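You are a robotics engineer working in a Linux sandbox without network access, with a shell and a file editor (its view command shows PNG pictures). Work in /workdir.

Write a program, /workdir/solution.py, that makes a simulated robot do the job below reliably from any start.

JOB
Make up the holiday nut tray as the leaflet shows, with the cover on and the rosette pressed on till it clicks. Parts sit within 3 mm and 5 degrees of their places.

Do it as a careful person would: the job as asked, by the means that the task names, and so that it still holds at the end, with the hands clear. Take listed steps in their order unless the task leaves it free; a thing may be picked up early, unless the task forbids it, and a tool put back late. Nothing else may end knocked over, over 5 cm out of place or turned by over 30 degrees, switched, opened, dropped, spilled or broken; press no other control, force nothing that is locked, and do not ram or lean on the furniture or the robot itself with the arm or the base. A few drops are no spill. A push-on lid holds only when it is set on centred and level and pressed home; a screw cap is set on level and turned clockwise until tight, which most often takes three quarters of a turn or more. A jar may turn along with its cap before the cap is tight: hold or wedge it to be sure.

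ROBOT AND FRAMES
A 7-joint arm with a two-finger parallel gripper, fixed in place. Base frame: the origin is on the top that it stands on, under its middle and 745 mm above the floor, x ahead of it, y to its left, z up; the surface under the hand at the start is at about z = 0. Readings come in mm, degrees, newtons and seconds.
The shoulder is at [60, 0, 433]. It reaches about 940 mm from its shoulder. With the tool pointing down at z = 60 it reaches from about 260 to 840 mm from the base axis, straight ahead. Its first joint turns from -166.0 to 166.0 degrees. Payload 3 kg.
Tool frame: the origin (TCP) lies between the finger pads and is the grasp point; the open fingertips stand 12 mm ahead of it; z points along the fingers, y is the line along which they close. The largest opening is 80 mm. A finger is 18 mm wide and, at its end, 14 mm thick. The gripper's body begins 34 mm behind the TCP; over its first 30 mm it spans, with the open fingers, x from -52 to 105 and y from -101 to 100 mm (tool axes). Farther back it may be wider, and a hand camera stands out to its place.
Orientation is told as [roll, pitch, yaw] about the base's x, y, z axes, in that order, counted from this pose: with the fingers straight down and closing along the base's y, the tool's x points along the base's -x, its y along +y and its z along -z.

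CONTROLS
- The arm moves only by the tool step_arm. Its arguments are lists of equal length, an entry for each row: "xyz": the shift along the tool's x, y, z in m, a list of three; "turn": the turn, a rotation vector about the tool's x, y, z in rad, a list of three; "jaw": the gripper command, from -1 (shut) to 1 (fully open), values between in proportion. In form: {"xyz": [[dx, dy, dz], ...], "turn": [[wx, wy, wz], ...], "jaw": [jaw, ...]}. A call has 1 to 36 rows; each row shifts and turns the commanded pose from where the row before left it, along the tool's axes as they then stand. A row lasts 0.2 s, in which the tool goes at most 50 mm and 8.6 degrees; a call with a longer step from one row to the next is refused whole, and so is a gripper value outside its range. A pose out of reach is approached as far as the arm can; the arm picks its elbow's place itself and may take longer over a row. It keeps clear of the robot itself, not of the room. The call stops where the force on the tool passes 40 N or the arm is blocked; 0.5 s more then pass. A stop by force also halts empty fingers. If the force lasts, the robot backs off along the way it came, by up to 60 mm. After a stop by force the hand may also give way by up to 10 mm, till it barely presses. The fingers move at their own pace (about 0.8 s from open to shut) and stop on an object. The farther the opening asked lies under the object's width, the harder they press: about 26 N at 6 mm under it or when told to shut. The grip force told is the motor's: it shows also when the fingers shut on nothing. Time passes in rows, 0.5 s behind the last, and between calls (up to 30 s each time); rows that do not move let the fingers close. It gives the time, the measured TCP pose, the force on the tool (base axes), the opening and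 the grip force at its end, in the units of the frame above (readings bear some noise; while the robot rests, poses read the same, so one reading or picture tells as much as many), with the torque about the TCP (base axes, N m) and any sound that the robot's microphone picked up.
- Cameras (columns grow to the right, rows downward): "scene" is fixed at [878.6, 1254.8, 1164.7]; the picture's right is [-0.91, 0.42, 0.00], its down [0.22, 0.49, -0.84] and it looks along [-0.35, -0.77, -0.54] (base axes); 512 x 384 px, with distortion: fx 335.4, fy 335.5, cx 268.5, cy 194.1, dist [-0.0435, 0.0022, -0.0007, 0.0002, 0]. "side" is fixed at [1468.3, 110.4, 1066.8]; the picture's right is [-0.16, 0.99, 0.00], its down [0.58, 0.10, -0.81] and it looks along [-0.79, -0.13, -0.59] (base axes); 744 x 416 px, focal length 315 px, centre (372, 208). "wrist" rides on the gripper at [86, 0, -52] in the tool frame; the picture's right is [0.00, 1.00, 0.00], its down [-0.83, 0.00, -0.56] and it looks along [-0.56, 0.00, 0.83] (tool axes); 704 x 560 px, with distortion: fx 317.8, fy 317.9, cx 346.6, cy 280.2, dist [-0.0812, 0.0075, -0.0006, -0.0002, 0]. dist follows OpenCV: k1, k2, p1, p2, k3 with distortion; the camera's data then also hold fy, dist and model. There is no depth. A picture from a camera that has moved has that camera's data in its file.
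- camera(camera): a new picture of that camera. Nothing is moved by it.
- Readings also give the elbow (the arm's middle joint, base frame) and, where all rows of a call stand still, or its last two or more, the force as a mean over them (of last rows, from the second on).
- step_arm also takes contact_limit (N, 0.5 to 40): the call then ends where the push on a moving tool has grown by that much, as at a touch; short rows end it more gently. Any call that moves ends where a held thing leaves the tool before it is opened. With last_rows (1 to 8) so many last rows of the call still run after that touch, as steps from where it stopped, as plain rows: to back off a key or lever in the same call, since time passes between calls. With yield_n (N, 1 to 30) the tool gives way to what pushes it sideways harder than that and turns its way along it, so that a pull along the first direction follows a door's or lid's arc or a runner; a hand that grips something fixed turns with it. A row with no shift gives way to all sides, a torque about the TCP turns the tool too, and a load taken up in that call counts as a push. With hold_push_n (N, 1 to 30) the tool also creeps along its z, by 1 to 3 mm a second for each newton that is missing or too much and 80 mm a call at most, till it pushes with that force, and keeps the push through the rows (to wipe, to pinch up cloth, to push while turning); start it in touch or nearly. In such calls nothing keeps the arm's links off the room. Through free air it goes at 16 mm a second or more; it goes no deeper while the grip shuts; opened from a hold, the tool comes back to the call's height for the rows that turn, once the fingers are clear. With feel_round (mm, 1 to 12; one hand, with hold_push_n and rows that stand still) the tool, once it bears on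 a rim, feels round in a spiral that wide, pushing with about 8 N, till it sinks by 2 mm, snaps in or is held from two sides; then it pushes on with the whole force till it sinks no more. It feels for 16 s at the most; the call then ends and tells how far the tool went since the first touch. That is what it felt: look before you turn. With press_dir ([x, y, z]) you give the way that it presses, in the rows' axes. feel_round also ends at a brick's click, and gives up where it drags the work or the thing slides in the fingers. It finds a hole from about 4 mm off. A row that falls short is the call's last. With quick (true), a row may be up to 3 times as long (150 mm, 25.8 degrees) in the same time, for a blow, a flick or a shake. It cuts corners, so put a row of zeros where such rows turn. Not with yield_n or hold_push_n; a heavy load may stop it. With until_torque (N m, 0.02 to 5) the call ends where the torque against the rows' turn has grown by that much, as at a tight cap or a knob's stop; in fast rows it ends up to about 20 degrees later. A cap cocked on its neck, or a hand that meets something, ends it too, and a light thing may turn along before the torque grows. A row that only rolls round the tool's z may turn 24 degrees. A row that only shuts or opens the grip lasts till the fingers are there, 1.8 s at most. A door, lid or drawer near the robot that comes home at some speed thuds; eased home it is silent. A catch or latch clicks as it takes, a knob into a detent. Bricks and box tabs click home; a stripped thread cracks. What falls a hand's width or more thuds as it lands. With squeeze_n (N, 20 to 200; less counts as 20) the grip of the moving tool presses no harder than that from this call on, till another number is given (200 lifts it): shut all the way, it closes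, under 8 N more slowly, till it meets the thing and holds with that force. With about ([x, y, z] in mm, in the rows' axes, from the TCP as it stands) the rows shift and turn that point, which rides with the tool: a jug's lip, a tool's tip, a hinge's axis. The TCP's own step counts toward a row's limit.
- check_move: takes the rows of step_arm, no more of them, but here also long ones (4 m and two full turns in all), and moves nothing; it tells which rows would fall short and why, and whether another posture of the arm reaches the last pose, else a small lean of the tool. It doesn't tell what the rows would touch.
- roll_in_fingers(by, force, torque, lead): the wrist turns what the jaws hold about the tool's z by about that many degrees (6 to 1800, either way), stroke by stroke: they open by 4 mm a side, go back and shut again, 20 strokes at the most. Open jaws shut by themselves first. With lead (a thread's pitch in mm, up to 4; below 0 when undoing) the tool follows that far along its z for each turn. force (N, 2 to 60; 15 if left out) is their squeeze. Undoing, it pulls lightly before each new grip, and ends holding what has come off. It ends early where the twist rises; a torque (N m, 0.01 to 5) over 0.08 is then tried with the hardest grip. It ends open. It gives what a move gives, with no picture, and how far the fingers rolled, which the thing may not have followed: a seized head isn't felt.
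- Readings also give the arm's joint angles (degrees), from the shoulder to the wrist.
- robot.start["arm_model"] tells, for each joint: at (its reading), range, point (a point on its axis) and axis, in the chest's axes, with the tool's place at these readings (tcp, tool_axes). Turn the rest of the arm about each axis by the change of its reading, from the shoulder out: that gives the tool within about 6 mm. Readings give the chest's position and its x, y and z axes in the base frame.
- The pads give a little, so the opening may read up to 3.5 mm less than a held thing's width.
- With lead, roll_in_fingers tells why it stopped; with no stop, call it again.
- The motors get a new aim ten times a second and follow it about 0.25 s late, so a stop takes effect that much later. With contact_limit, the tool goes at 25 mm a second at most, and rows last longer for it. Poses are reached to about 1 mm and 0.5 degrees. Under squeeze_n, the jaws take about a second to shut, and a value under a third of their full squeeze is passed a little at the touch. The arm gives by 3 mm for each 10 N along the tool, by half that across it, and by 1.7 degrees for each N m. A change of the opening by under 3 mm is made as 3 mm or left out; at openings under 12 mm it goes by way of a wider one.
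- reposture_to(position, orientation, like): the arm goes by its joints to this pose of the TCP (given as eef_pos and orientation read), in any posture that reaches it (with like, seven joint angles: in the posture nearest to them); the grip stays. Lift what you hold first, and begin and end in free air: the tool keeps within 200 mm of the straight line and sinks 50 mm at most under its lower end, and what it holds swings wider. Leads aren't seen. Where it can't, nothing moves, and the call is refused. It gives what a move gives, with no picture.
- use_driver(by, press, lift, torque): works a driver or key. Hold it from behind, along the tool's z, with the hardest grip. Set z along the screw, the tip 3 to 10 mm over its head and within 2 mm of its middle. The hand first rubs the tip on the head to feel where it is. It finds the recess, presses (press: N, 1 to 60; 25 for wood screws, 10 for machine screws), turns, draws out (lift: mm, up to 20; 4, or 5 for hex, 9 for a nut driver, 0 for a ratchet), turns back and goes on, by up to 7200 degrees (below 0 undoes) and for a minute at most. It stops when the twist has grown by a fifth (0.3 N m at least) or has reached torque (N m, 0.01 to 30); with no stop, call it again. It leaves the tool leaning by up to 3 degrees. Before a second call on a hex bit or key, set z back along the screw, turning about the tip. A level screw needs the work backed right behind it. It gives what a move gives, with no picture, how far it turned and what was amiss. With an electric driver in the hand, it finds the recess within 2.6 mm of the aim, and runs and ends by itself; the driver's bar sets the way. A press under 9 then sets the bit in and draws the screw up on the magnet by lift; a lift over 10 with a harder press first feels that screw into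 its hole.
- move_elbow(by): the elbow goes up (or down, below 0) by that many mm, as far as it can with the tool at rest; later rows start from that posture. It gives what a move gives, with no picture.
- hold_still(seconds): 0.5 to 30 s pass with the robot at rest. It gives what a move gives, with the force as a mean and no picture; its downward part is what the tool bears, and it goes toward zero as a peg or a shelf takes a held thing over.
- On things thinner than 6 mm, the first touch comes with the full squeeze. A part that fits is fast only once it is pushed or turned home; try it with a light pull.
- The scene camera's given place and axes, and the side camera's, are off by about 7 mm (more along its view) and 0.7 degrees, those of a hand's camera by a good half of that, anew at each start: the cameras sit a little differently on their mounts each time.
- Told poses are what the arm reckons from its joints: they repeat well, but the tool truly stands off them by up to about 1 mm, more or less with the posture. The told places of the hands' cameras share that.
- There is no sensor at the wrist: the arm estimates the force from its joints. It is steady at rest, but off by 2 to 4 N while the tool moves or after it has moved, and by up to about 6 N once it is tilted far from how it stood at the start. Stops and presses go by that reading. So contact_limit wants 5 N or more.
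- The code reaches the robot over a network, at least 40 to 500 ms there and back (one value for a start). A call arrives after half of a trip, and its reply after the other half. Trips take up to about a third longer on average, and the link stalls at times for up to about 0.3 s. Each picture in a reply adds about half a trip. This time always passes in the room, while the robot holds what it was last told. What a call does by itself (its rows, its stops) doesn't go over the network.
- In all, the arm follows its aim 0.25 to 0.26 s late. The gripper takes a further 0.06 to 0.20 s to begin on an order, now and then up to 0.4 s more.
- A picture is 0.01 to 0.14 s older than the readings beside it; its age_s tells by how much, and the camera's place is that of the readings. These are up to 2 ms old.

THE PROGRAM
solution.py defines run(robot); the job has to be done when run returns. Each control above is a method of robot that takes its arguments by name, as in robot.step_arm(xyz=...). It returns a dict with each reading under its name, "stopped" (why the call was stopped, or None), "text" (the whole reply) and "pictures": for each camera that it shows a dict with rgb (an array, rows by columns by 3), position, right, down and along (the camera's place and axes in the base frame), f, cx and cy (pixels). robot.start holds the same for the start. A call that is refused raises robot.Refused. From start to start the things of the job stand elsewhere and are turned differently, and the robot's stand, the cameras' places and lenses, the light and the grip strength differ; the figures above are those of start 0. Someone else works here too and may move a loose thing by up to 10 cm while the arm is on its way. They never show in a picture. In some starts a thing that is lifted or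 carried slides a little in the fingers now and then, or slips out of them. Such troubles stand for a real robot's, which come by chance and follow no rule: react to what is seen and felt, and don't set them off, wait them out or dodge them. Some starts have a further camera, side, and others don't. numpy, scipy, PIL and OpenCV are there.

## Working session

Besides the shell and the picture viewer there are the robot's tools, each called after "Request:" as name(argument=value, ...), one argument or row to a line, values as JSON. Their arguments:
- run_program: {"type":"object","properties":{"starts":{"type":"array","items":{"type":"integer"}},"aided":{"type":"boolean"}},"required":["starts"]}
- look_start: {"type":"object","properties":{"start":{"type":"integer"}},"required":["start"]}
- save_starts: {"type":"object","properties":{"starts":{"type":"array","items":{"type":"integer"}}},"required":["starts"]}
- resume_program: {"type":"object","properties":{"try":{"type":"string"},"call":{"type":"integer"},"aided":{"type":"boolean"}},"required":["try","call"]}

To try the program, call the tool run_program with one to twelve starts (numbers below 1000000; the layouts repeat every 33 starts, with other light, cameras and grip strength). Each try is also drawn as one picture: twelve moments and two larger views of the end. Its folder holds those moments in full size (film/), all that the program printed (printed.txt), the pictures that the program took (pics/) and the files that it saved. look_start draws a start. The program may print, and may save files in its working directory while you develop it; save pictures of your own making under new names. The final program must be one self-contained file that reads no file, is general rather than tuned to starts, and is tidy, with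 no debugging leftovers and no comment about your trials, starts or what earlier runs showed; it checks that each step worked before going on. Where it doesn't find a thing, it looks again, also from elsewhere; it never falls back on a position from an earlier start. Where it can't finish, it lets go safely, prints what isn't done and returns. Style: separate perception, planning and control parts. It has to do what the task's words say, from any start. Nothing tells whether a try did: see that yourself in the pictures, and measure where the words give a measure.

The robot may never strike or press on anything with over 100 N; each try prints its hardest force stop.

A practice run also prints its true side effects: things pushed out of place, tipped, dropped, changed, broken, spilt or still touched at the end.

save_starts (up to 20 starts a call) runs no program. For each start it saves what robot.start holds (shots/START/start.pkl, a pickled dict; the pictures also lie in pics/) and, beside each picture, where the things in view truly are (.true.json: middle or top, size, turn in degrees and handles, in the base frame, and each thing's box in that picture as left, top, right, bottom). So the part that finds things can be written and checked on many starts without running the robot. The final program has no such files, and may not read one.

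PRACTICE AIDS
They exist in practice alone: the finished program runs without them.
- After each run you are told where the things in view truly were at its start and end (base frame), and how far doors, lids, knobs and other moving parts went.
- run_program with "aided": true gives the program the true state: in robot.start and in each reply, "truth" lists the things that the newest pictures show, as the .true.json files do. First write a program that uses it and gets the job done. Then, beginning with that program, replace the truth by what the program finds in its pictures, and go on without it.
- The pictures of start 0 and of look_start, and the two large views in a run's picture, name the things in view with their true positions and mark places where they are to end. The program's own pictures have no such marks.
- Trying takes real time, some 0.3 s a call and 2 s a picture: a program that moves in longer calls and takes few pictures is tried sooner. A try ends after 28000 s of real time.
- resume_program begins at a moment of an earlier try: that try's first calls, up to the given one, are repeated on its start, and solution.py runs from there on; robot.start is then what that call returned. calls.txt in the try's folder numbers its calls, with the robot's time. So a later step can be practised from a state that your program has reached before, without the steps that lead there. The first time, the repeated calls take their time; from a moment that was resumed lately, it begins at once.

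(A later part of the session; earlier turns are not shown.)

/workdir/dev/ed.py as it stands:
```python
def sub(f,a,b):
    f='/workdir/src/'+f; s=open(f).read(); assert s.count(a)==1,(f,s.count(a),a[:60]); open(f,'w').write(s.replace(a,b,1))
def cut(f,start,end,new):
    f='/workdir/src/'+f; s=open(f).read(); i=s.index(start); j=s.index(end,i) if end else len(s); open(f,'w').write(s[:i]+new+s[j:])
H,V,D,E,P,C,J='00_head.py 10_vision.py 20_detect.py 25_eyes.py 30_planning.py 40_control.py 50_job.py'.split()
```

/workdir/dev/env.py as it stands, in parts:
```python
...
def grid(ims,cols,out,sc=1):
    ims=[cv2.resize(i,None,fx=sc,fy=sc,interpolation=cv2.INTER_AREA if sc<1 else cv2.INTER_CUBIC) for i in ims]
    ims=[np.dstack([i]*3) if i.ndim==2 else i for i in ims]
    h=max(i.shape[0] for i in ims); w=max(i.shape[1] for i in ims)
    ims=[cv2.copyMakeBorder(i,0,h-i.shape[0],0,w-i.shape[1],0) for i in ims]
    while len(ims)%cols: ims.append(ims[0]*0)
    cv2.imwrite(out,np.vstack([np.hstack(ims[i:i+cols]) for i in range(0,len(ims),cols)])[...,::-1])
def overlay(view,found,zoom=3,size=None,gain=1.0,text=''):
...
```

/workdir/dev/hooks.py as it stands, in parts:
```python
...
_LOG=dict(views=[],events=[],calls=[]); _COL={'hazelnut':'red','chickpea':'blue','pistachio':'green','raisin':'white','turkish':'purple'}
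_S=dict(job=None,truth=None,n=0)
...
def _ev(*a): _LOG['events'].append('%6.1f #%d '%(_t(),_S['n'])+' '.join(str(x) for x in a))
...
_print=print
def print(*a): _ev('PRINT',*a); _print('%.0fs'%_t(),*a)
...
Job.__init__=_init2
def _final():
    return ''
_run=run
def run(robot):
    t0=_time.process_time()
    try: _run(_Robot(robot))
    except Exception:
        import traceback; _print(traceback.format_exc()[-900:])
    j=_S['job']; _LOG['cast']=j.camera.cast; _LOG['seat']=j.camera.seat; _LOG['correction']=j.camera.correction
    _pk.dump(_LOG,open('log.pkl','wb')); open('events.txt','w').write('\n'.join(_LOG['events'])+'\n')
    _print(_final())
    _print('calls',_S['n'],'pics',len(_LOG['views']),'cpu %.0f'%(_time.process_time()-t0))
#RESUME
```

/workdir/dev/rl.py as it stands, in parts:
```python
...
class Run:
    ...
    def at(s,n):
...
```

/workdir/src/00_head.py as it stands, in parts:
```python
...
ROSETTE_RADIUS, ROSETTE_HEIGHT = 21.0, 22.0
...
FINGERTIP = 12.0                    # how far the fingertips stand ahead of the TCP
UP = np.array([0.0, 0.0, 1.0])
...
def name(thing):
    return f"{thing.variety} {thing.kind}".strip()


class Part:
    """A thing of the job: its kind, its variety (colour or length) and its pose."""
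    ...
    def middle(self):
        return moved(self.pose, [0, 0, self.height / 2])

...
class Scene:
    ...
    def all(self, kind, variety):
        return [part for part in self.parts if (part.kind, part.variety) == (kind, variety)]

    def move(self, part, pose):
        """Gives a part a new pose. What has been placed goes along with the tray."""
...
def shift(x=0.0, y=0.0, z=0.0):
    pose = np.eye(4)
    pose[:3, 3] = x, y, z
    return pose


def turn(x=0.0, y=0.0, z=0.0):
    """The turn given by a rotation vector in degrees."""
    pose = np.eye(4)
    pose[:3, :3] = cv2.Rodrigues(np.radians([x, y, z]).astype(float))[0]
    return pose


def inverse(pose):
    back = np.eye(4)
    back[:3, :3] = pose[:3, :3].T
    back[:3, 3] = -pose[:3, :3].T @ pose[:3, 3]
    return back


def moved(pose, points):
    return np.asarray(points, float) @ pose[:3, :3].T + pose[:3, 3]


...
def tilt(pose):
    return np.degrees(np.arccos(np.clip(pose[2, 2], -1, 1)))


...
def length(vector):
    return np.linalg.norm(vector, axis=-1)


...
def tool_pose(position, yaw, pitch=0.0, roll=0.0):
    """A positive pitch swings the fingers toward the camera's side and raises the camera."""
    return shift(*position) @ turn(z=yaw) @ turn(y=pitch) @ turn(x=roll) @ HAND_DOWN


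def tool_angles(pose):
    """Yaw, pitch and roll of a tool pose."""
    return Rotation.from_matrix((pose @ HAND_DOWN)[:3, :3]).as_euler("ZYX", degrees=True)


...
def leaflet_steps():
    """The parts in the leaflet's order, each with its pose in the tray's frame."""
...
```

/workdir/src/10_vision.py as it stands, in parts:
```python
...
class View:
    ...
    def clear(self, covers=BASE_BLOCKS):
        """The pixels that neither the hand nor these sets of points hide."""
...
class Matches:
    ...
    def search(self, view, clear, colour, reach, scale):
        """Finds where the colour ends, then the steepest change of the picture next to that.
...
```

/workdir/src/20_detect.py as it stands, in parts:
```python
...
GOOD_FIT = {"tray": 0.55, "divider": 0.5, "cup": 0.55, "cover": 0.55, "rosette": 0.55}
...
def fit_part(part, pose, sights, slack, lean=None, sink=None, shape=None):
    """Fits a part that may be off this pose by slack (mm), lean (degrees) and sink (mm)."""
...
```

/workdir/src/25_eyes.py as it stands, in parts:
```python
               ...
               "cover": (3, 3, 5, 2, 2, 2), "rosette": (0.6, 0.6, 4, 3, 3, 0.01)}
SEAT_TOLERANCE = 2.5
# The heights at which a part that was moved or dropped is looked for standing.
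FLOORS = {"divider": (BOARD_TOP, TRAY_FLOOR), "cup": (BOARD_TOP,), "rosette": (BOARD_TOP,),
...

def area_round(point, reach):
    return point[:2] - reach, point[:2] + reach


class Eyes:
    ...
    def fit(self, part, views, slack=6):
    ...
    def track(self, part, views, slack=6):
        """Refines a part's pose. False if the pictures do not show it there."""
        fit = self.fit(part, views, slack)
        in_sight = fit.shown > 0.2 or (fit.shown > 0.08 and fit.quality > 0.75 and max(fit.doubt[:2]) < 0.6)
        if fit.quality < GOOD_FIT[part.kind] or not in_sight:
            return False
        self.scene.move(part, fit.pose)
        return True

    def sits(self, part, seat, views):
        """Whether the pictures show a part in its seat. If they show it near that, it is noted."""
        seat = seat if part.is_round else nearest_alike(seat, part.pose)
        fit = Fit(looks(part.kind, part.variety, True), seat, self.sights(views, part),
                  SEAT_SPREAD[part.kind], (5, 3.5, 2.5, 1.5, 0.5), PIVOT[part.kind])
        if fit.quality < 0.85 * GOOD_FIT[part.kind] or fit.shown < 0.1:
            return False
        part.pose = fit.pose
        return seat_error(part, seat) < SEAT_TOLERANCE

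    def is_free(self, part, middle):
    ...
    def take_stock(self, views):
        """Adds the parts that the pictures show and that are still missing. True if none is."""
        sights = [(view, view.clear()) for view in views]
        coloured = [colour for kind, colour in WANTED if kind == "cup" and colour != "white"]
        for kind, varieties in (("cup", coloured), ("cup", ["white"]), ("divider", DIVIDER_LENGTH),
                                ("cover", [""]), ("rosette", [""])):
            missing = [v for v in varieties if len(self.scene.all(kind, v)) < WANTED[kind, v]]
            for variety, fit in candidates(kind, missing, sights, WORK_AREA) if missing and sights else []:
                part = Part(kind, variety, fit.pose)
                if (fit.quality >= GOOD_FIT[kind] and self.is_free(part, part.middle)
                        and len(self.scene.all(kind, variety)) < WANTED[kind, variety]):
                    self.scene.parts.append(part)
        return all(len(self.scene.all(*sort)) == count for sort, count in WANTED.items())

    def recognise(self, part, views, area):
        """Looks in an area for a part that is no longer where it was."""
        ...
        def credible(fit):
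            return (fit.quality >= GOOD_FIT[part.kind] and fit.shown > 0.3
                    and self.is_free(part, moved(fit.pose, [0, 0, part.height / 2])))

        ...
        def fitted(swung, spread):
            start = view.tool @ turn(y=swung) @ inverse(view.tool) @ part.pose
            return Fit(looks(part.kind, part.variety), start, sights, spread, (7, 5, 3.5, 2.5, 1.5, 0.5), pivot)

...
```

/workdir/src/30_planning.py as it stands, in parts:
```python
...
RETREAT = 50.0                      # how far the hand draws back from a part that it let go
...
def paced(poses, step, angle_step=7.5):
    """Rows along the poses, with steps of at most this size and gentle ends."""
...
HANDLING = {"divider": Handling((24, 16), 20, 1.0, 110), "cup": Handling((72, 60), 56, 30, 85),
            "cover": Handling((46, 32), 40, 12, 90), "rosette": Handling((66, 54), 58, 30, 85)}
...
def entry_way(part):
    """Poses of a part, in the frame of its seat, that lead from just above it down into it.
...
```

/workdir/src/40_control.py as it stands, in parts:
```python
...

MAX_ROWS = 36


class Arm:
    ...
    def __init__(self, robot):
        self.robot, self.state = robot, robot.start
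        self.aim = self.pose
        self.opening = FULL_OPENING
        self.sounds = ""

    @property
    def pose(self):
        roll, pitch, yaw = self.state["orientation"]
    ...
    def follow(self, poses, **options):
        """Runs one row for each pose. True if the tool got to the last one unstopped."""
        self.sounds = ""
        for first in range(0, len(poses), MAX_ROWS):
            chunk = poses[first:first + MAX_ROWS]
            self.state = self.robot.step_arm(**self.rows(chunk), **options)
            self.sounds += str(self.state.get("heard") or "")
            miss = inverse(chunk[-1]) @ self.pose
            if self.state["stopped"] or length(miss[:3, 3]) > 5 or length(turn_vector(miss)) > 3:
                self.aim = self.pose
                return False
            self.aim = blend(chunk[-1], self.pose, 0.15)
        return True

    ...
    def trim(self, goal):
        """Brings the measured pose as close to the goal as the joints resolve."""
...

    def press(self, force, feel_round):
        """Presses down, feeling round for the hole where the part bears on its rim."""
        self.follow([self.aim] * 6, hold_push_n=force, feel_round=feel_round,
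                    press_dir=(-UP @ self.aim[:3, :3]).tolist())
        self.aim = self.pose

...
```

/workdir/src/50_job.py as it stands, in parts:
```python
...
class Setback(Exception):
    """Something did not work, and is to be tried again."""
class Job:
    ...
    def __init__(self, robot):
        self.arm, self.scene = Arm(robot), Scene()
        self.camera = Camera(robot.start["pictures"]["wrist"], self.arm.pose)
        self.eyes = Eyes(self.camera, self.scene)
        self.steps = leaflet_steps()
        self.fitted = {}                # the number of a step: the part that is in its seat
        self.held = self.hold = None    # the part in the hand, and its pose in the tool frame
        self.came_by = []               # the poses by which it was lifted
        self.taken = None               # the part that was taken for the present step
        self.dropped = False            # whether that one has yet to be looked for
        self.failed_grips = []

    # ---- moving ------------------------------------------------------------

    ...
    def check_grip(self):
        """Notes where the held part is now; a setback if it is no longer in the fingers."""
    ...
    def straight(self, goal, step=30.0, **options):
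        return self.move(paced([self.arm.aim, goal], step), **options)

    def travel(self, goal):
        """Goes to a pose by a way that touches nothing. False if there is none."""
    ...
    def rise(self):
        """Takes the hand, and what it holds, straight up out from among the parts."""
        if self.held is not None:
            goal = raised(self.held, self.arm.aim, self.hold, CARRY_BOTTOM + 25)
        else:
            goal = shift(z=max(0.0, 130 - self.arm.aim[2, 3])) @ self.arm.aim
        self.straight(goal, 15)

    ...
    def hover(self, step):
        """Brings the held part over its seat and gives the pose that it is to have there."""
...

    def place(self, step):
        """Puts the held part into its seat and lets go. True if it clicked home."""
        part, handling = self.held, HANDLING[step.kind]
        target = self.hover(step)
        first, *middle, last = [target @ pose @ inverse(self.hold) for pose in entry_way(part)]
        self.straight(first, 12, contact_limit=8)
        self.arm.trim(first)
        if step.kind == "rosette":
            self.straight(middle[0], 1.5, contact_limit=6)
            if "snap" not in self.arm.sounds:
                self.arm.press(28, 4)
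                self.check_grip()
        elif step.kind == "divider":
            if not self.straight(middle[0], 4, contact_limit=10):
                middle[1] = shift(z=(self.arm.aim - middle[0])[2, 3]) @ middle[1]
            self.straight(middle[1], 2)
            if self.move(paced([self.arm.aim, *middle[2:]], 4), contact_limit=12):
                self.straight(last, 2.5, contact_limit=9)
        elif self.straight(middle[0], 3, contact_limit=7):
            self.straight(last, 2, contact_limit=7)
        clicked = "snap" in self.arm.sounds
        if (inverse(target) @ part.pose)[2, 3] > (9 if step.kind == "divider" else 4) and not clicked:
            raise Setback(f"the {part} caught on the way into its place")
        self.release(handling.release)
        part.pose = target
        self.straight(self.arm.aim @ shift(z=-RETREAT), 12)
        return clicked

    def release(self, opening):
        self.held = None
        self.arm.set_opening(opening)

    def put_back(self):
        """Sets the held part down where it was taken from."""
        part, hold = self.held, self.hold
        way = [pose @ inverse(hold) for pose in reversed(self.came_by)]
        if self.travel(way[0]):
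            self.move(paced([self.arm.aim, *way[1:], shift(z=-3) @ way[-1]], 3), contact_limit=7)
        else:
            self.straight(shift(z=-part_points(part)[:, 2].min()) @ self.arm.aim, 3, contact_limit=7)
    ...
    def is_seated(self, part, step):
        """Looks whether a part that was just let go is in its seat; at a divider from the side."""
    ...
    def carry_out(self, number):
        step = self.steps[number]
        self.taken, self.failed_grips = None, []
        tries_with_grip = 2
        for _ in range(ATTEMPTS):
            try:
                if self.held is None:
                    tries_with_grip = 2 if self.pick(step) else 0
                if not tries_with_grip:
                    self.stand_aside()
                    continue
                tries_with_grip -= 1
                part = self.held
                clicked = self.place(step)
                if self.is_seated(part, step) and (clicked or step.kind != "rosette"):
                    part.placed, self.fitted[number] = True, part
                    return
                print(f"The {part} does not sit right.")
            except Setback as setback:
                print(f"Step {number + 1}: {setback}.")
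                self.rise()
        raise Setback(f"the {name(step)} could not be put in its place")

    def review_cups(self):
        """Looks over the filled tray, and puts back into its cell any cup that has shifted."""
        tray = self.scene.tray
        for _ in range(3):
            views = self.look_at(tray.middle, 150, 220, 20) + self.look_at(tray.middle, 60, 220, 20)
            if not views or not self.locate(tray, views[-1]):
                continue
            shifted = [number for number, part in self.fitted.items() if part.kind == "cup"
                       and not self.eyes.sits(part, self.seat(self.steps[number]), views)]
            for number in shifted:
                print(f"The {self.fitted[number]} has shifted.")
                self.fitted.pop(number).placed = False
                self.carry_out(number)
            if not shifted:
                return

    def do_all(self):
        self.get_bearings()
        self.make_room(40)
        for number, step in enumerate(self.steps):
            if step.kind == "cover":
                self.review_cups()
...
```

```bash
cd /workdir/dev && cat > /tmp/e.py <<'E'
from ed import *
sub(C,'''        self.sounds = ""

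    @property
    def pose''','''        self.snaps = 0                  # how many clicks have been heard

    @property
    def pose''')
sub(C,'''        self.sounds = ""
        for first''','''        for first''')
sub(C,'''self.sounds += str(self.state.get("heard") or "")''','''self.snaps += "snap" in str(self.state.get("heard"))''')
sub(C,'''    def press(self, force, feel_round):
        """Presses down, feeling round for the hole where the part bears on its rim."""
        self.follow([self.aim] * 6, hold_push_n=force, feel_round=feel_round,
                    press_dir=(-UP @ self.aim[:3, :3]).tolist())
''','''    def press(self, **options):
        """Presses straight down, firmly enough for a push fit."""
        self.follow([self.aim] * 10, hold_push_n=PRESS_FORCE, press_dir=(-UP @ self.aim[:3, :3]).tolist(),
                    **options)
''')
sub(C,"MAX_ROWS = 36\n","MAX_ROWS = 36\nPRESS_FORCE = 29.0\n")
cut(J,"    def place(self, step):","    def release(",'''    def place(self, step):
        """Puts the held part into its seat and lets go."""
        part, snaps = self.held, self.arm.snaps
        target = self.hover(step)
        first, *middle, last = [target @ pose @ inverse(self.hold) for pose in entry_way(part)]
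        self.straight(first, 12, contact_limit=8)
        self.arm.trim(first)
        if step.kind == "rosette":
            self.straight(middle[0], 1.5, contact_limit=6)
            if self.arm.snaps == snaps:
                self.arm.press(feel_round=5)
                self.check_grip()
        elif step.kind == "divider":
            if not self.straight(middle[0], 3, contact_limit=10):
                middle[1] = shift(z=(self.arm.aim - middle[0])[2, 3]) @ middle[1]
            self.straight(middle[1], 2)
            if self.move(paced([self.arm.aim, *middle[2:]], 3), contact_limit=12):
                self.straight(last, 2, contact_limit=9)
        elif self.straight(middle[0], 3, contact_limit=7):
            self.straight(last, 2, contact_limit=7)
        self.clicked = self.arm.snaps > snaps
        if (inverse(target) @ part.pose)[2, 3] > (9 if step.kind == "divider" else 4) and not self.clicked:
            raise Setback(f"the {part} caught on the way into its place")
        self.release(HANDLING[step.kind].release)
        part.pose = target
        self.straight(self.arm.aim @ shift(z=-RETREAT), 12)

    def press_home(self, rosette):
        """Presses on the top of a rosette that sits on its peg and has not clicked."""
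        top, snaps = moved(rosette.pose, (ROSETTE_HEIGHT + FINGERTIP) * UP), self.arm.snaps
        touch = tool_pose(top, tool_angles(self.arm.aim)[0])
        self.arm.opening = 0
        if self.travel(shift(z=25) @ touch):
            self.straight(shift(z=-4) @ touch, 1.5, contact_limit=6)
            self.arm.press()
            self.rise()
        self.clicked = self.arm.snaps > snaps

''')
sub(J,'''                clicked = self.place(step)
                if self.is_seated(part, step) and (clicked or step.kind != "rosette"):
                    part.placed, self.fitted[number] = True, part
                    return
''','''                self.place(step)
                if self.is_seated(part, step):
                    part.placed, self.fitted[number] = True, part
                    return
''')
sub(J,'''            self.carry_out(number)

    def withdraw''','''            self.carry_out(number)
        for _ in range(3):
            if not self.clicked:
                self.press_home(self.fitted[number])
        if not self.clicked:
            del self.fitted[number]
            raise Setback("the rosette is on its peg but did not click")

    def withdraw''')
sub(J,'''        self.failed_grips = []

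    # ---- moving''','''        self.clicked = False            # whether the part that was seated last has clicked
        self.failed_grips = []

    # ---- moving''')
sub(E,"SEAT_TOLERANCE = 2.5\n",'SEAT_TOLERANCE = {"divider": 2.5, "cup": 2.5, "cover": 3.5, "rosette": 5.0}\n')
sub(E,"< SEAT_TOLERANCE\n","< SEAT_TOLERANCE[part.kind]\n")
E
python3 -c "exec(open('/tmp/e.py').read())"; sed -i 's/lambda s,r,\*a:_ev(.PRESS./lambda s,r,*a,**k:_ev("PRESS"/' hooks.py; W=200 ../ev 012_start2 330 400 'check' | head -40; cat > /tmp/v.py <<'E'
from rl import *
R=Run('012_start2'); ns=[n for n in R.v if 215<=n<=240]; print(ns)
print([ (t['centre'],t['tilt']) for t in R.v[224]['truth'] if 'hazel' in t['name']])
vs=[R.at(n)[0] for n in ns if n>=224][:3]; v,sc,e=R.at(224)
p=[q for q in sc.all('cup','red') if not q.placed]; print([q.middle for q in p])
p=min(p,key=lambda q:length(q.middle-[432,36,23]))
t=time.time(); print(e.recognise(p,vs,area_round(p.middle,200)),p.middle,tilt(p.pose),time.time()-t)
f=fit_part(p,p.pose,[(v,v.clear()) for v in vs],3)
grid([overlay(v,f.found[2*i:2*i+2],350,size=150,text='q%.2f'%f.quality) for i,v in enumerate(vs)],3,'/workdir/pics/m.png')
E
rm -f ../pics/m.png; python3 -c "exec(open('/tmp/v.py').read())"
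```

```text
 334.1 #203 stop row 7: contact [283.5,-61.3,35.4] F [-0.2,-1,0.4] gap 2.5
 342.2 #208 fit tray q0.93 [0.93] shown0.77 moved [0,0.2,-0.5,0,0,0] err[0.2,0.2,-0.1] tilt 0.0/0 dyaw 0.0
 342.2 #208 SITS short divider True q0.94 [0.94] shown0.78 [0,0,0.5,0,0,0] err[1,-0.4,0.4] tilt 0.0/0 dyaw 0.0
 342.2 #209 plan red cup cost20 [388,48,45,42,2,1] -> [344,-16,51,38,0,0] 72
 347.5 #212 fit red cup q0.87 [0.92,0.82] shown1.00 moved [-0.1,2.1,-0.2,2.7,-1.3,0] err[0.4,1.2,-0.6] tilt 1.0/0
 347.5 #213 plan red cup cost20 [388,49,44,41,-1,0] -> [344,-16,51,38,0,0] 72
 357.7 #219 stop row 13: the held thing left the tool [415.2,2.3,98.1] F [0.4,-0.5,-1] gap 0.0
 360.8 #219 PRINT Step 5: the red cup slipped out of the fingers.
 362.2 #221 plan red cup cost30 [355,0,46,-41,-10,0] -> [344,-16,52,-42,-10,0] 72
 367.8 #224 fit red cup q0.12 [0.08,0.16] shown0.56 moved [-4.9,-2,-0.3,-2.9,4.7,-0.1] err[-18.5,-36.3,3.6] tilt 5.5/81
 367.8 #224 recognise red cup False 1 [415.4,2.6,27] err[-16.6,-33.4,4] tilt 0.0/81
 367.8 #224 PRINT The red cup is not where it was; looking for it.
 380.1 #230 recognise red cup False 2 [415.4,2.6,27] err[-16.6,-33.4,4] tilt 0.0/81
 384.9 #233 recognise red cup False 3 [415.4,2.6,27] err[-16.6,-33.4,4] tilt 0.0/81
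[224, 227, 230, 233, 237, 240]
[([432.0, 36.0, 23.0], 81), ([88.0, 246.0, 19.0], 0)]
[array([415.37,   2.61,  27.  ])]
True [432.68  36.27  23.35] 79.5030333084518 1.9586870670318604
```

View /workdir/pics/m.png

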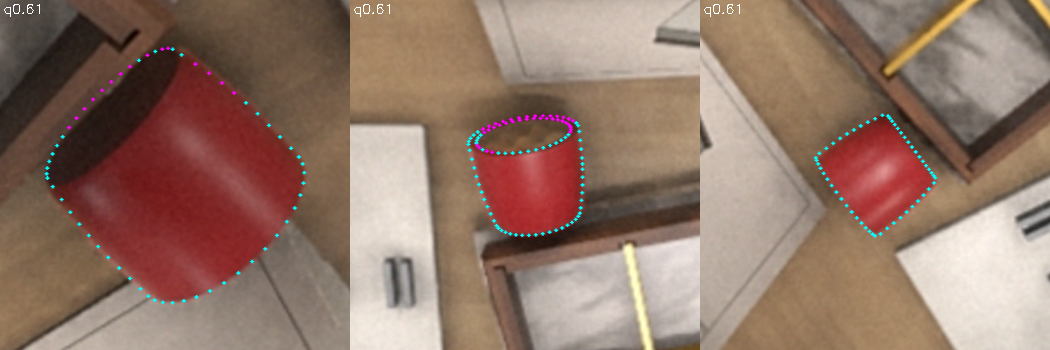

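```bash
cd /workdir/dev && cat > /tmp/e.py <<'E'
from ed import *
sub(E,'''def area_round(''','''def is_good(part, fit):
    """Whether a fit shows the part. Of a cup on its side the mouth tells little."""
    return fit.quality >= GOOD_FIT[part.kind] or (part.kind == "cup" and tilt(fit.pose) > 45
                                                  and fit.scores[0] > 0.65)


def area_round(''')
sub(E,"if fit.quality < GOOD_FIT[part.kind] or not in_sight:","if not is_good(part, fit) or not in_sight:")
sub(E,"return (fit.quality >= GOOD_FIT[part.kind] and fit.shown > 0.3","return (is_good(part, fit) and fit.shown > 0.3")
sub(E,'''                if (fit.quality >= GOOD_FIT[kind] and self.is_free''','''                if (is_good(part, fit) and self.is_free''')
E
python3 -c "exec(open('/tmp/e.py').read())"; cd ..; python3 dev/resume.py 012_start2 224 "sc.free_spots += [f[2][:3,3] for f in _RS['first'] if f[0] in ('divider',)]; s.dropped=True; todo=todo[:1]"
```

```text
2121 lines
012_start2 224
```

Request:
resume_program(
  try="012_start2",
  call=224,
  aided=true,
)

```text
start 2: the program ran to its end; ended at 368 s after 0 calls; force stops 0; side effects: none; picture: runs/017_start2/film.png
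truly, at the start (base frame, mm): marble tray middle [297.0, -57.0, 18.0], turned -168.0 degrees; long divider middle [316.0, 140.0, 19.0], turned 0.0 degrees; short divider middle [351.0, -212.0, 19.0], turned 0.0 degrees; long divider middle [316.0, 102.0, 19.0], turned 0.0 degrees; short divider middle [351.0, -250.0, 19.0], turned 0.0 degrees; hazelnut cup middle [316.0, 290.0, 27.0], turned -90.0 degrees; chickpea cup middle [218.0, 293.0, 27.0], turned -153.0 degrees; pistachio cup middle [401.0, 210.0, 27.0], turned -90.0 degrees; raisin cup middle [231.0, 210.0, 27.0], turned -90.0 degrees; turkish delight cup middle [467.0, 398.0, 24.0], turned -111.0 degrees; raisin cup middle [435.0, 310.0, 27.0], turned -170.0 degrees; pistachio cup middle [316.0, 370.0, 27.0], turned -90.0 degrees; chickpea cup middle [316.0, 210.0, 27.0], turned -90.0 degrees; hazelnut cup middle [88.0, 246.0, 19.0], turned -109.0 degrees; tray cover middle [316.0, -400.0, 42.0], turned -90.0 degrees; rosette middle [185.0, -243.0, 19.0], turned 156.0 degrees
truly, at the end (base frame, mm): marble tray middle [315.0, -55.0, 18.0], turned -168.0 degrees; long divider middle [309.0, -27.0, 25.0], turned 12.0 degrees; short divider middle [346.0, -48.0, 25.0], turned 102.0 degrees; long divider middle [321.0, -83.0, 25.0], turned 12.0 degrees; short divider middle [283.0, -61.0, 25.0], turned 102.0 degrees; hazelnut cup middle [432.0, 36.0, 23.0], turned -84.0 degrees; chickpea cup middle [218.0, 293.0, 27.0], turned -153.0 degrees; pistachio cup middle [401.0, 210.0, 27.0], turned -90.0 degrees; raisin cup middle [231.0, 210.0, 27.0], turned -90.0 degrees; turkish delight cup middle [467.0, 398.0, 24.0], turned -112.0 degrees; raisin cup middle [435.0, 310.0, 27.0], turned -170.0 degrees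; pistachio cup middle [316.0, 370.0, 27.0], turned -90.0 degrees; chickpea cup middle [316.0, 210.0, 27.0], turned -90.0 degrees; hazelnut cup middle [88.0, 246.0, 19.0], turned -109.0 degrees; tray cover middle [316.0, -400.0, 42.0], turned -90.0 degrees; rosette middle [185.0, -243.0, 19.0], turned 156.0 degrees
Traceback (most recent call last):
  File "solution.py", line 2114, in run
    try: _run(_Robot(robot))
         ~~~~^^^^^^^^^^^^^^^
  File "solution.py", line 2044, in run
    job.do_all()
    ~~~~~~~~~~^^
  File "solution.py", line 2139, in _resume
    s.carry_out(i)
    ~~~~~~~~~~~^^^
  File "solution.py", line 1988, in carry_out
    tries_with_grip = 2 if self.pick(step) else 0
                           ~~~~~~~~~^^^^^^
  File "solution.py", line 1814, in pick
    plan = self.approach(step)
  File "solution.py", line 1772, in approach
    self.search(self.taken)
    ~~~~~~~~~~~^^^^^^^^^^^^
  File "solution.py", line 1731, in search
    spot, views = part.middle, []
                  ^^^^^^^^^^^
AttributeError: 'NoneType' object has no attribute 'middle'


calls 224 pics 0 cpu 0
```

```bash
cd /workdir; python3 dev/resume.py 012_start2 224 "sc.free_spots += [f[2][:3,3] for f in _RS['first'] if f[0] in ('divider',)]; s.search(sc.all('cup','red')[0]); todo=todo[:1]"
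```

```text
2121 lines
012_start2 224
```

Request:
resume_program(
  try="012_start2",
  call=224,
  aided=true,
)

```text
start 2: the program ran to its end; ended at 517 s after 87 calls; force stops 0; side effects: none; picture: runs/018_start2/film.png
truly, at the start (base frame, mm): marble tray middle [297.0, -57.0, 18.0], turned -168.0 degrees; long divider middle [316.0, 140.0, 19.0], turned 0.0 degrees; short divider middle [351.0, -212.0, 19.0], turned 0.0 degrees; long divider middle [316.0, 102.0, 19.0], turned 0.0 degrees; short divider middle [351.0, -250.0, 19.0], turned 0.0 degrees; hazelnut cup middle [316.0, 290.0, 27.0], turned -90.0 degrees; chickpea cup middle [218.0, 293.0, 27.0], turned -153.0 degrees; pistachio cup middle [401.0, 210.0, 27.0], turned -90.0 degrees; raisin cup middle [231.0, 210.0, 27.0], turned -90.0 degrees; turkish delight cup middle [467.0, 398.0, 24.0], turned -111.0 degrees; raisin cup middle [435.0, 310.0, 27.0], turned -170.0 degrees; pistachio cup middle [316.0, 370.0, 27.0], turned -90.0 degrees; chickpea cup middle [316.0, 210.0, 27.0], turned -90.0 degrees; hazelnut cup middle [88.0, 246.0, 19.0], turned -109.0 degrees; tray cover middle [316.0, -400.0, 42.0], turned -90.0 degrees; rosette middle [185.0, -243.0, 19.0], turned 156.0 degrees
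truly, at the end (base frame, mm): marble tray middle [315.0, -55.0, 18.0], turned -168.0 degrees; long divider middle [309.0, -27.0, 25.0], turned 12.0 degrees; short divider middle [346.0, -48.0, 25.0], turned 102.0 degrees; long divider middle [321.0, -83.0, 25.0], turned 12.0 degrees; short divider middle [283.0, -61.0, 25.0], turned 102.0 degrees; hazelnut cup middle [390.0, -98.0, 33.0], turned -154.0 degrees; chickpea cup middle [218.0, 293.0, 27.0], turned -153.0 degrees; pistachio cup middle [401.0, 210.0, 27.0], turned -90.0 degrees; raisin cup middle [231.0, 210.0, 27.0], turned -90.0 degrees; turkish delight cup middle [467.0, 398.0, 24.0], turned -112.0 degrees; raisin cup middle [435.0, 310.0, 27.0], turned -170.0 degrees; pistachio cup middle [316.0, 370.0, 27.0], turned -90.0 degrees; chickpea cup middle [316.0, 210.0, 27.0], turned -90.0 degrees; hazelnut cup middle [88.0, 246.0, 19.0], turned -109.0 degrees; tray cover middle [316.0, -400.0, 42.0], turned -90.0 degrees; rosette middle [185.0, -243.0, 19.0], turned 156.0 degrees
517s Not done: blue cup, green cup, white cup, purple cup, white cup, green cup, blue cup, red cup, cover, rosette.

calls 311 pics 14 cpu 24
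```

```bash
cd /workdir; W=200 ./ev 018_start2 0 9999
```

```text
 385.3 #234 recognise red cup True 3 [432.6,36,23.3] err[0.6,0,0.3] tilt 81.0/81
 385.3 #235 ASIDE tilt81->73 red cup cost151 [374,6,23,2,0,0] -> [360,-36,31,-54,-8,0] 72
 392.0 #238 fit red cup q0.95 [0.95,0] shown0.34 moved [-0.3,0.6,-0.2,0.6,0.9,0] err[0.4,0.4,0.3] tilt 81.9/81
 392.0 #239 ASIDE tilt82->74 red cup cost154 [374,6,23,2,0,0] -> [360,-36,31,-54,-8,0] 72
 414.2 #249 stop row 8: contact [351.7,-210.8,33.4] F [-1.5,0.1,0.4] gap 43.1
 437.8 #262 recognise red cup True 3 [352.3,-211.8,30.8] err[0.3,0.2,-0.2] tilt 81.1/81
 437.8 #263 ASIDE tilt81->33 red cup cost95 [361,-36,31,124,0,0] -> [384,-41,34,131,48,0] 72
 447.4 #266 fit red cup q0.94 [0.92,0.95] shown1.00 moved [-0.2,-0.4,-0.2,0,0.3,0] err[0,0.4,-0.1] tilt 81.4/81
 447.4 #267 ASIDE tilt81->33 red cup cost91 [361,-36,31,124,0,0] -> [384,-41,34,131,48,0] 72
 466.7 #276 stop row 10: contact [351.3,-250.2,34.4] F [-0.6,-0.6,0.3] gap 43.0
 486.4 #289 recognise red cup True 3 [350,-238.6,26.5] err[1,0.4,-0.5] tilt 0.9/0
 486.4 #290 plan red cup cost21 [376,-39,44,-11,1,1] -> [344,-16,51,-2,0,0] 72
 491.1 #293 fit red cup q0.94 [0.92,0.95] shown1.00 moved [-0.2,-1.1,0.3,-0.9,0.2,0] err[0.9,-0.5,-0.2] tilt 0.0/0
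 491.1 #294 plan red cup cost20 [376,-40,45,-10,0,0] -> [344,-16,51,-2,0,0] 72
 504.5 #301 hand red cup q0.85 [0.82,0.87] slid [0.4,0.6,0.4,0.4,0,0] doubt [0.4,0.3,0.2,0.6,0.2,0] err[0.5,0.5,-0.2] tilt 0.5/0 gap 43.0
 504.5 #301 fit tray q0.97 [0.97] shown0.42 moved [-0.3,0.1,0.2,0,0,0] err[0.6,0.2,0.1] tilt 0.0/0 dyaw 0.0
 509.7 #305 stop row 6: contact [389.5,-97.5,50.7] F [0,-0.6,-1] gap 43.0
 515.6 #310 fit tray q0.97 [0.97] shown0.48 moved [0.4,-0.2,-0.1,0,0,0] err[0.2,0.3,0] tilt 0.0/0 dyaw 0.1
 515.6 #310 SITS red cup True q0.88 [0.95,0.81] shown1.00 [-0.4,0.2,-0.2,-0.2,-0.2,0] err[0.2,0.8,-0.2] tilt 0.3/0
 517.4 #311 PRINT Not done: blue cup,green cup,white cup,purple cup,white cup,green cup,blue cup,red cup,cover,rosette.
```

```bash
cd /workdir && python3 - <<'E'
s=open('dev/hooks.py').read()
s=s.replace('''def _final():
    return \'\'
''','''def _judge(T):
    tr=[t for t in T if t['name']=='marble tray']
    if not tr: return 'JUDGE no tray'
    tr=tr[0]; P=shift(*tr['centre'][:2])@turn(z=tr['yaw']); out=[]; worst=0
    for st in leaflet_steps():
        want=moved(P@st.seat,[0,0,Part(st.kind,st.variety,P).height/2]) if st.kind!='cover' else moved(P,[0,0,48])
        c=[t for t in T if t['name'].split()[-1]==st.kind and (st.kind not in('cup','divider') or _COL.get(t['name'].split()[0],t['name'].split()[0])==st.variety)]
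        d=min([length(want-t['centre']) for t in c],default=99); worst=max(worst,d)
        if d>2.2: out.append('%s %.1f'%(name(st),d))
    return 'JUDGE %s worst %.1f %s'%('OK' if worst<3 else 'BAD',worst,', '.join(out))
def _final(robot):
    T=robot.camera(camera='wrist').get('truth') if 'truth' in robot.start else None
    r=_judge(T) if T else ''; _ev(r); return r
''').replace("    j=_S['job']; _LOG['cast']","    _print(_final(robot))\n    j=_S['job']; _LOG['cast']").replace("    _print(_final())\n","")
open('dev/hooks.py','w').write(s)
E
cat > sum <<'E'
#!/usr/bin/env python3
import sys,glob,re
for d in sorted(glob.glob('/workdir/runs/%s*'%sys.argv[1])):
    try: L=open(d+'/events.txt').read().split('\n')
    except Exception: print(d,'no events'); continue
    print('==',d.split('/')[-1],'layout',int(d.split('start')[-1])%33,L[-2][:8])
    for l in L:
        l=re.sub(r'\s+',' ',l.replace(', ',',')); l=re.sub(r'\.0([\],])',r'\1',l)
        e=re.search(r'err\[([^]]*)\]',l); big=e and max(abs(float(x)) for x in e.group(1).split(','))>2.4
        q=re.search(r' q(\d\.\d+)',l); low=q and float(q.group(1))<0.62
        sl=re.search(r'slid \[([^]]*)\]',l); slid=sl and max(abs(float(x)) for x in sl.group(1).split(','))>4.5
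        if re.search('passed its|blocked|left the|thud|ASIDE|recognise|SITS.*False|stock False',l) or big or low or slid: print('  ',l[:int(sys.argv[2]) if len(sys.argv)>2 else 150])
E
chmod +x sum; ./mk
```

```text
2132 lines
```

Request:
run_program(
  starts=[35,47,52,37,50,40],
  aided=true,
)

```text
start 35: the program ran to its end; ended at 712 s after 580 calls; force stops 0; side effects: none; picture: runs/019_start35/film.png
truly, at the start (base frame, mm): marble tray middle [297.0, -57.0, 18.0], turned -168.0 degrees; long divider middle [316.0, 140.0, 19.0], turned 0.0 degrees; short divider middle [351.0, -212.0, 19.0], turned 0.0 degrees; long divider middle [316.0, 102.0, 19.0], turned 0.0 degrees; short divider middle [351.0, -250.0, 19.0], turned 0.0 degrees; hazelnut cup middle [316.0, 290.0, 27.0], turned -90.0 degrees; chickpea cup middle [218.0, 293.0, 27.0], turned -153.0 degrees; pistachio cup middle [401.0, 210.0, 27.0], turned -90.0 degrees; raisin cup middle [231.0, 210.0, 27.0], turned -90.0 degrees; turkish delight cup middle [467.0, 398.0, 24.0], turned -111.0 degrees; raisin cup middle [435.0, 310.0, 27.0], turned -170.0 degrees; pistachio cup middle [316.0, 370.0, 27.0], turned -90.0 degrees; chickpea cup middle [316.0, 210.0, 27.0], turned -90.0 degrees; hazelnut cup middle [88.0, 246.0, 19.0], turned -109.0 degrees; tray cover middle [316.0, -400.0, 42.0], turned -90.0 degrees; rosette middle [185.0, -243.0, 19.0], turned 156.0 degrees
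truly, at the end (base frame, mm): marble tray middle [311.0, -56.0, 18.0], turned -168.0 degrees; long divider middle [317.0, -83.0, 25.0], turned -168.0 degrees; short divider middle [342.0, -49.0, 25.0], turned 102.0 degrees; long divider middle [305.0, -27.0, 25.0], turned 12.0 degrees; short divider middle [279.0, -62.0, 25.0], turned 102.0 degrees; hazelnut cup middle [316.0, 290.0, 27.0], turned -90.0 degrees; chickpea cup middle [218.0, 293.0, 27.0], turned -153.0 degrees; pistachio cup middle [401.0, 210.0, 27.0], turned -90.0 degrees; raisin cup middle [231.0, 210.0, 27.0], turned -90.0 degrees; turkish delight cup middle [467.0, 398.0, 24.0], turned -111.0 degrees; raisin cup middle [435.0, 310.0, 27.0], turned -170.0 degrees; pistachio cup middle [316.0, 370.0, 27.0], turned -90.0 degrees; chickpea cup middle [316.0, 210.0, 27.0], turned -90.0 degrees; hazelnut cup middle [88.0, 246.0, 19.0], turned -109.0 degrees; tray cover middle [316.0, -400.0, 42.0], turned -90.0 degrees; rosette middle [185.0, -243.0, 19.0], turned 156.0 degrees
365s The short divider does not sit right.
393s The short divider does not sit right.
419s The short divider does not sit right.
445s The short divider does not sit right.
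471s The short divider does not sit right.
498s The short divider does not sit right.
524s The short divider does not sit right.
550s The short divider does not sit right.
576s The short divider does not sit right.
603s The short divider does not sit right.
629s The short divider does not sit right.
655s The short divider does not sit right.
681s The short divider does not sit right.
707s The short divider does not sit right.
707s Stopping: the short divider could not be put in its place.
711s Not done: short divider, red cup, blue cup, green cup, white cup, purple cup, white cup, green cup, blue cup, red cup, cover, rosette.
JUDGE BAD worst 480.1 red cup 394.7, blue cup 321.9, green cup 363.5, white cup 290.2, purple cup 480.1, white cup 279.9, green cup 200.9, blue cup 211.0, red cup 299.4, cover 344.1, rosette 234.9
calls 579 pics 73 cpu 242

start 47: the program ran to its end; ended at 774 s after 486 calls; force stops 0; side effects: none; picture: runs/019_start47/film.png
truly, at the start (base frame, mm): marble tray middle [234.0, -185.0, 18.0], turned -136.0 degrees; long divider middle [393.0, -54.0, 19.0], turned -45.0 degrees; short divider middle [169.0, -327.0, 19.0], turned -45.0 degrees; long divider middle [366.0, -81.0, 19.0], turned -45.0 degrees; short divider middle [142.0, -354.0, 19.0], turned -45.0 degrees; hazelnut cup middle [489.0, 55.0, 27.0], turned -133.0 degrees; chickpea cup middle [329.0, 196.0, 19.0], turned -35.0 degrees; pistachio cup middle [503.0, -64.0, 27.0], turned -135.0 degrees; raisin cup middle [383.0, 68.0, 27.0], turned -7.0 degrees; turkish delight cup middle [656.0, 20.0, 27.0], turned 78.0 degrees; raisin cup middle [559.0, -8.0, 27.0], turned -135.0 degrees; pistachio cup middle [594.0, 98.0, 27.0], turned 90.0 degrees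; chickpea cup middle [443.0, -4.0, 27.0], turned -135.0 degrees; hazelnut cup middle [474.0, 183.0, 27.0], turned -62.0 degrees; tray cover middle [11.0, -436.0, 42.0], turned -135.0 degrees; rosette middle [36.0, -231.0, 19.0], turned 84.0 degrees
truly, at the end (base frame, mm): marble tray middle [259.0, -212.0, 18.0], turned -136.0 degrees; long divider middle [278.0, -233.0, 25.0], turned -136.0 degrees; short divider middle [282.0, -190.0, 25.0], turned -46.0 degrees; long divider middle [239.0, -192.0, 25.0], turned 44.0 degrees; short divider middle [236.0, -235.0, 25.0], turned -47.0 degrees; hazelnut cup middle [344.0, -210.0, 33.0], turned -180.0 degrees; chickpea cup middle [219.0, -169.0, 33.0], turned -102.0 degrees; pistachio cup middle [265.0, -126.0, 33.0], turned -162.0 degrees; raisin cup middle [213.0, -256.0, 33.0], turned -64.0 degrees; turkish delight cup middle [257.0, -212.0, 33.0], turned 52.0 degrees; raisin cup middle [306.0, -170.0, 33.0], turned -172.0 degrees; pistachio cup middle [252.0, -297.0, 33.0], turned 24.0 degrees; chickpea cup middle [298.0, -253.0, 33.0], turned 148.0 degrees; hazelnut cup middle [171.0, -214.0, 33.0], turned -88.0 degrees; tray cover middle [259.0, -212.0, 48.0], turned -137.0 degrees; rosette middle [259.0, -212.0, 85.0], turned 138.0 degrees
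297s Step 6: the blue cup slipped out of the fingers.
511s The white cup does not sit right.
700s Step 14: no way was found to take the cover.
774s The tray is made up.
JUDGE OK worst 2.8 white cup 2.6, red cup 2.8
calls 485 pics 76 cpu 108

start 52: the program ran to its end; ended at 953 s after 1751 calls; force stops 1, the hardest at 40 N; side effects: none; picture: runs/019_start52/film.png
truly, at the start (base frame, mm): marble tray middle [253.0, -174.0, 18.0], turned -134.0 degrees; long divider middle [393.0, -54.0, 19.0], turned -45.0 degrees; short divider middle [169.0, -327.0, 19.0], turned -45.0 degrees; long divider middle [366.0, -81.0, 19.0], turned -45.0 degrees; short divider middle [142.0, -354.0, 19.0], turned -45.0 degrees; hazelnut cup middle [499.0, 52.0, 27.0], turned -135.0 degrees; chickpea cup middle [460.0, 193.0, 27.0], turned 151.0 degrees; pistachio cup middle [489.0, -81.0, 27.0], turned 121.0 degrees; raisin cup middle [359.0, 45.0, 27.0], turned -61.0 degrees; turkish delight cup middle [634.0, 60.0, 27.0], turned -148.0 degrees; raisin cup middle [569.0, 26.0, 27.0], turned -62.0 degrees; pistachio cup middle [536.0, 143.0, 27.0], turned 96.0 degrees; chickpea cup middle [445.0, 11.0, 27.0], turned 132.0 degrees; hazelnut cup middle [345.0, 200.0, 19.0], turned 91.0 degrees; tray cover middle [11.0, -436.0, 42.0], turned -135.0 degrees; rosette middle [2.0, -236.0, 14.0], turned 45.0 degrees
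truly, at the end (base frame, mm): marble tray middle [271.0, -193.0, 18.0], turned -134.0 degrees; long divider middle [250.0, -173.0, 25.0], turned -134.0 degrees; short divider middle [293.0, -170.0, 25.0], turned -44.0 degrees; long divider middle [292.0, -213.0, 25.0], turned -134.0 degrees; short divider middle [249.0, -216.0, 25.0], turned -44.0 degrees; hazelnut cup middle [186.0, -198.0, 33.0], turned 161.0 degrees; chickpea cup middle [312.0, -232.0, 33.0], turned 87.0 degrees; pistachio cup middle [266.0, -279.0, 33.0], turned 77.0 degrees; raisin cup middle [315.0, -146.0, 33.0], turned -75.0 degrees; turkish delight cup middle [270.0, -193.0, 33.0], turned 128.0 degrees; raisin cup middle [226.0, -240.0, 33.0], turned -146.0 degrees; pistachio cup middle [274.0, -105.0, 33.0], turned 52.0 degrees; chickpea cup middle [229.0, -151.0, 33.0], turned 68.0 degrees; hazelnut cup middle [357.0, -186.0, 33.0], turned 27.0 degrees; tray cover middle [271.0, -192.0, 48.0], turned -134.0 degrees; rosette middle [271.0, -192.0, 85.0], turned 18.0 degrees
124s The long divider does not sit right.
222s The short divider does not sit right.
407s Step 8: the fingers did not close on the white cup.
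468s Step 9: no way was found to take the purple cup.
492s Step 9: no way was found to take the purple cup.
515s Step 9: no way was found to take the purple cup.
539s Step 9: no way was found to take the purple cup.
564s Step 9: no way was found to take the purple cup.
590s Step 9: no way was found to take the purple cup.
612s Step 9: no way was found to take the purple cup.
685s Step 10: no way was found to take the white cup.
721s Step 10: no way was found to take the white cup.
952s The tray is made up.
JUDGE OK worst 2.6 green cup 2.4, blue cup 2.6
calls 1750 pics 84 cpu 235

start 37: the program ran to its end; ended at 634 s after 366 calls; force stops 0; side effects: none; picture: runs/019_start37/film.png
truly, at the start (base frame, mm): marble tray middle [471.0, 17.0, 18.0], turned -135.0 degrees; long divider middle [605.0, 158.0, 19.0], turned -45.0 degrees; short divider middle [381.0, -115.0, 19.0], turned -45.0 degrees; long divider middle [578.0, 132.0, 19.0], turned -45.0 degrees; short divider middle [354.0, -142.0, 19.0], turned -45.0 degrees; hazelnut cup middle [486.0, 250.0, 24.0], turned 55.0 degrees; chickpea cup middle [627.0, 398.0, 23.0], turned 52.0 degrees; pistachio cup middle [753.0, 122.0, 27.0], turned -107.0 degrees; raisin cup middle [730.0, 272.0, 27.0], turned 99.0 degrees; turkish delight cup middle [841.0, 273.0, 27.0], turned 136.0 degrees; raisin cup middle [798.0, 192.0, 27.0], turned -76.0 degrees; pistachio cup middle [798.0, 335.0, 27.0], turned 89.0 degrees; chickpea cup middle [655.0, 208.0, 27.0], turned -135.0 degrees; hazelnut cup middle [557.0, 367.0, 19.0], turned 20.0 degrees; tray cover middle [223.0, -223.0, 42.0], turned -135.0 degrees; rosette middle [258.0, 14.0, 11.0], turned 155.0 degrees
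truly, at the end (base frame, mm): marble tray middle [471.0, 17.0, 18.0], turned -135.0 degrees; long divider middle [491.0, -3.0, 25.0], turned 45.0 degrees; short divider middle [494.0, 39.0, 25.0], turned -45.0 degrees; long divider middle [451.0, 37.0, 25.0], turned -135.0 degrees; short divider middle [449.0, -6.0, 25.0], turned -45.0 degrees; hazelnut cup middle [387.0, 12.0, 33.0], turned 21.0 degrees; chickpea cup middle [431.0, 59.0, 33.0], turned 17.0 degrees; pistachio cup middle [466.0, -69.0, 33.0], turned -122.0 degrees; raisin cup middle [517.0, 64.0, 33.0], turned 103.0 degrees; turkish delight cup middle [472.0, 17.0, 33.0], turned 50.0 degrees; raisin cup middle [425.0, -28.0, 33.0], turned -71.0 degrees; pistachio cup middle [477.0, 102.0, 33.0], turned 54.0 degrees; chickpea cup middle [511.0, -24.0, 33.0], turned -161.0 degrees; hazelnut cup middle [557.0, 23.0, 33.0], turned -16.0 degrees; tray cover middle [470.0, 17.0, 48.0], turned -135.0 degrees; rosette middle [470.0, 17.0, 85.0], turned 150.0 degrees
634s The tray is made up.
JUDGE OK worst 1.9 
calls 365 pics 61 cpu 80

start 50: the program ran to its end; ended at 669 s after 397 calls; force stops 1, the hardest at 40 N; side effects: none; picture: runs/019_start50/film.png
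truly, at the start (base frame, mm): marble tray middle [438.0, 51.0, 18.0], turned -56.0 degrees; long divider middle [605.0, 158.0, 19.0], turned -45.0 degrees; short divider middle [381.0, -115.0, 19.0], turned -45.0 degrees; long divider middle [578.0, 132.0, 19.0], turned -45.0 degrees; short divider middle [354.0, -142.0, 19.0], turned -45.0 degrees; hazelnut cup middle [711.0, 264.0, 27.0], turned -135.0 degrees; chickpea cup middle [684.0, 359.0, 27.0], turned 56.0 degrees; pistachio cup middle [690.0, 139.0, 27.0], turned 50.0 degrees; raisin cup middle [544.0, 300.0, 25.0], turned 89.0 degrees; turkish delight cup middle [846.0, 289.0, 27.0], turned -75.0 degrees; raisin cup middle [746.0, 189.0, 27.0], turned 30.0 degrees; pistachio cup middle [779.0, 338.0, 27.0], turned -109.0 degrees; chickpea cup middle [614.0, 229.0, 27.0], turned 112.0 degrees; hazelnut cup middle [475.0, 467.0, 19.0], turned 76.0 degrees; tray cover middle [223.0, -223.0, 42.0], turned -135.0 degrees; rosette middle [246.0, 8.0, 14.0], turned -14.0 degrees
truly, at the end (base frame, mm): marble tray middle [439.0, 51.0, 18.0], turned -56.0 degrees; long divider middle [415.0, 35.0, 25.0], turned -56.0 degrees; short divider middle [421.0, 77.0, 25.0], turned 34.0 degrees; long divider middle [462.0, 67.0, 25.0], turned -56.0 degrees; short divider middle [457.0, 24.0, 25.0], turned 34.0 degrees; hazelnut cup middle [427.0, -34.0, 33.0], turned -161.0 degrees; chickpea cup middle [485.0, 83.0, 33.0], turned 40.0 degrees; pistachio cup middle [522.0, 30.0, 33.0], turned 44.0 degrees; raisin cup middle [402.0, 102.0, 33.0], turned 65.0 degrees; turkish delight cup middle [437.0, 50.0, 33.0], turned 171.0 degrees; raisin cup middle [475.0, -1.0, 33.0], turned 28.0 degrees; pistachio cup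 middle [356.0, 71.0, 33.0], turned 155.0 degrees; chickpea cup middle [390.0, 19.0, 33.0], turned 105.0 degrees; hazelnut cup middle [450.0, 136.0, 33.0], turned 50.0 degrees; tray cover middle [438.0, 50.0, 48.0], turned -56.0 degrees; rosette middle [438.0, 50.0, 85.0], turned -45.0 degrees
271s Step 6: the fingers did not close on the blue cup.
668s The tray is made up.
JUDGE OK worst 2.4 white cup 2.4, purple cup 2.2
calls 396 pics 63 cpu 95

start 40: the program ran to its end; ended at 705 s after 449 calls; force stops 0; side effects: nt cup0 broken; picture: runs/019_start40/film.png
truly, at the start (base frame, mm): marble tray middle [325.0, -62.0, 18.0], turned -2.0 degrees; long divider middle [316.0, 140.0, 19.0], turned 0.0 degrees; short divider middle [351.0, -212.0, 19.0], turned 0.0 degrees; long divider middle [316.0, 102.0, 19.0], turned 0.0 degrees; short divider middle [351.0, -250.0, 19.0], turned 0.0 degrees; hazelnut cup middle [262.0, 289.0, 27.0], turned 134.0 degrees; chickpea cup middle [234.0, 360.0, 27.0], turned -2.0 degrees; pistachio cup middle [401.0, 210.0, 27.0], turned -90.0 degrees; raisin cup middle [231.0, 210.0, 27.0], turned -90.0 degrees; turkish delight cup middle [467.0, 380.0, 24.0], turned 80.0 degrees; raisin cup middle [460.0, 278.0, 25.0], turned -81.0 degrees; pistachio cup middle [332.0, 403.0, 27.0], turned -29.0 degrees; chickpea cup middle [316.0, 210.0, 27.0], turned -90.0 degrees; hazelnut cup middle [103.0, 317.0, 19.0], turned -94.0 degrees; tray cover middle [316.0, -400.0, 42.0], turned -90.0 degrees; rosette middle [210.0, -231.0, 19.0], turned -90.0 degrees
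truly, at the end (base frame, mm): marble tray middle [338.0, -64.0, 18.0], turned -2.0 degrees; long divider middle [339.0, -35.0, 25.0], turned -2.0 degrees; short divider middle [306.0, -63.0, 25.0], turned 88.0 degrees; long divider middle [337.0, -93.0, 25.0], turned -2.0 degrees; short divider middle [370.0, -65.0, 25.0], turned 88.0 degrees; hazelnut cup middle [311.0, 115.0, 29.0], turned -100.0 degrees; chickpea cup middle [234.0, 360.0, 27.0], turned -2.0 degrees; pistachio cup middle [401.0, 210.0, 27.0], turned -90.0 degrees; raisin cup middle [231.0, 210.0, 27.0], turned -90.0 degrees; turkish delight cup middle [467.0, 380.0, 23.0], turned 80.0 degrees; raisin cup middle [461.0, 278.0, 25.0], turned -81.0 degrees; pistachio cup middle [332.0, 403.0, 27.0], turned -29.0 degrees; chickpea cup middle [316.0, 210.0, 27.0], turned -90.0 degrees; hazelnut cup middle [103.0, 317.0, 19.0], turned -94.0 degrees; tray cover middle [316.0, -400.0, 42.0], turned -90.0 degrees; rosette middle [210.0, -231.0, 19.0], turned -90.0 degrees
269s The red cup does not sit right.
316s The red cup does not sit right.
348s Step 5: no way was found to take the red cup.
656s Step 5: the hand did not get to the red cup.
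695s Step 5: the arm was stopped: stopped in row 8: the arm was blocked (arm near the robot's body); the commanded pose is now the measured one.
697s Step 5: the arm was stopped: stopped in row 4: the arm was blocked (arm near the robot's body); the commanded pose is now the measured one.
699s Step 5: the arm was stopped: stopped in row 2: the arm was blocked (arm near the robot's body); the commanded pose is now the measured one.
701s Step 5: the arm was stopped: stopped in row 2: the arm was blocked (arm near the robot's body); the commanded pose is now the measured one.
703s Step 5: the arm was stopped: stopped in row 2: the arm was blocked (arm near the robot's body); the commanded pose is now the measured one.
704s Stopping: the red cup could not be put in its place.
705s Not done: red cup, blue cup, green cup, white cup, purple cup, white cup, green cup, blue cup, red cup, cover, rosette.
JUDGE BAD worst 462.5 red cup 124.9, blue cup 218.4, green cup 219.4, white cup 275.2, purple cup 462.5, white cup 324.9, green cup 353.2, blue cup 331.6, red cup 254.3, cover 336.8, rosette 220.5
calls 448 pics 72 cpu 136
```

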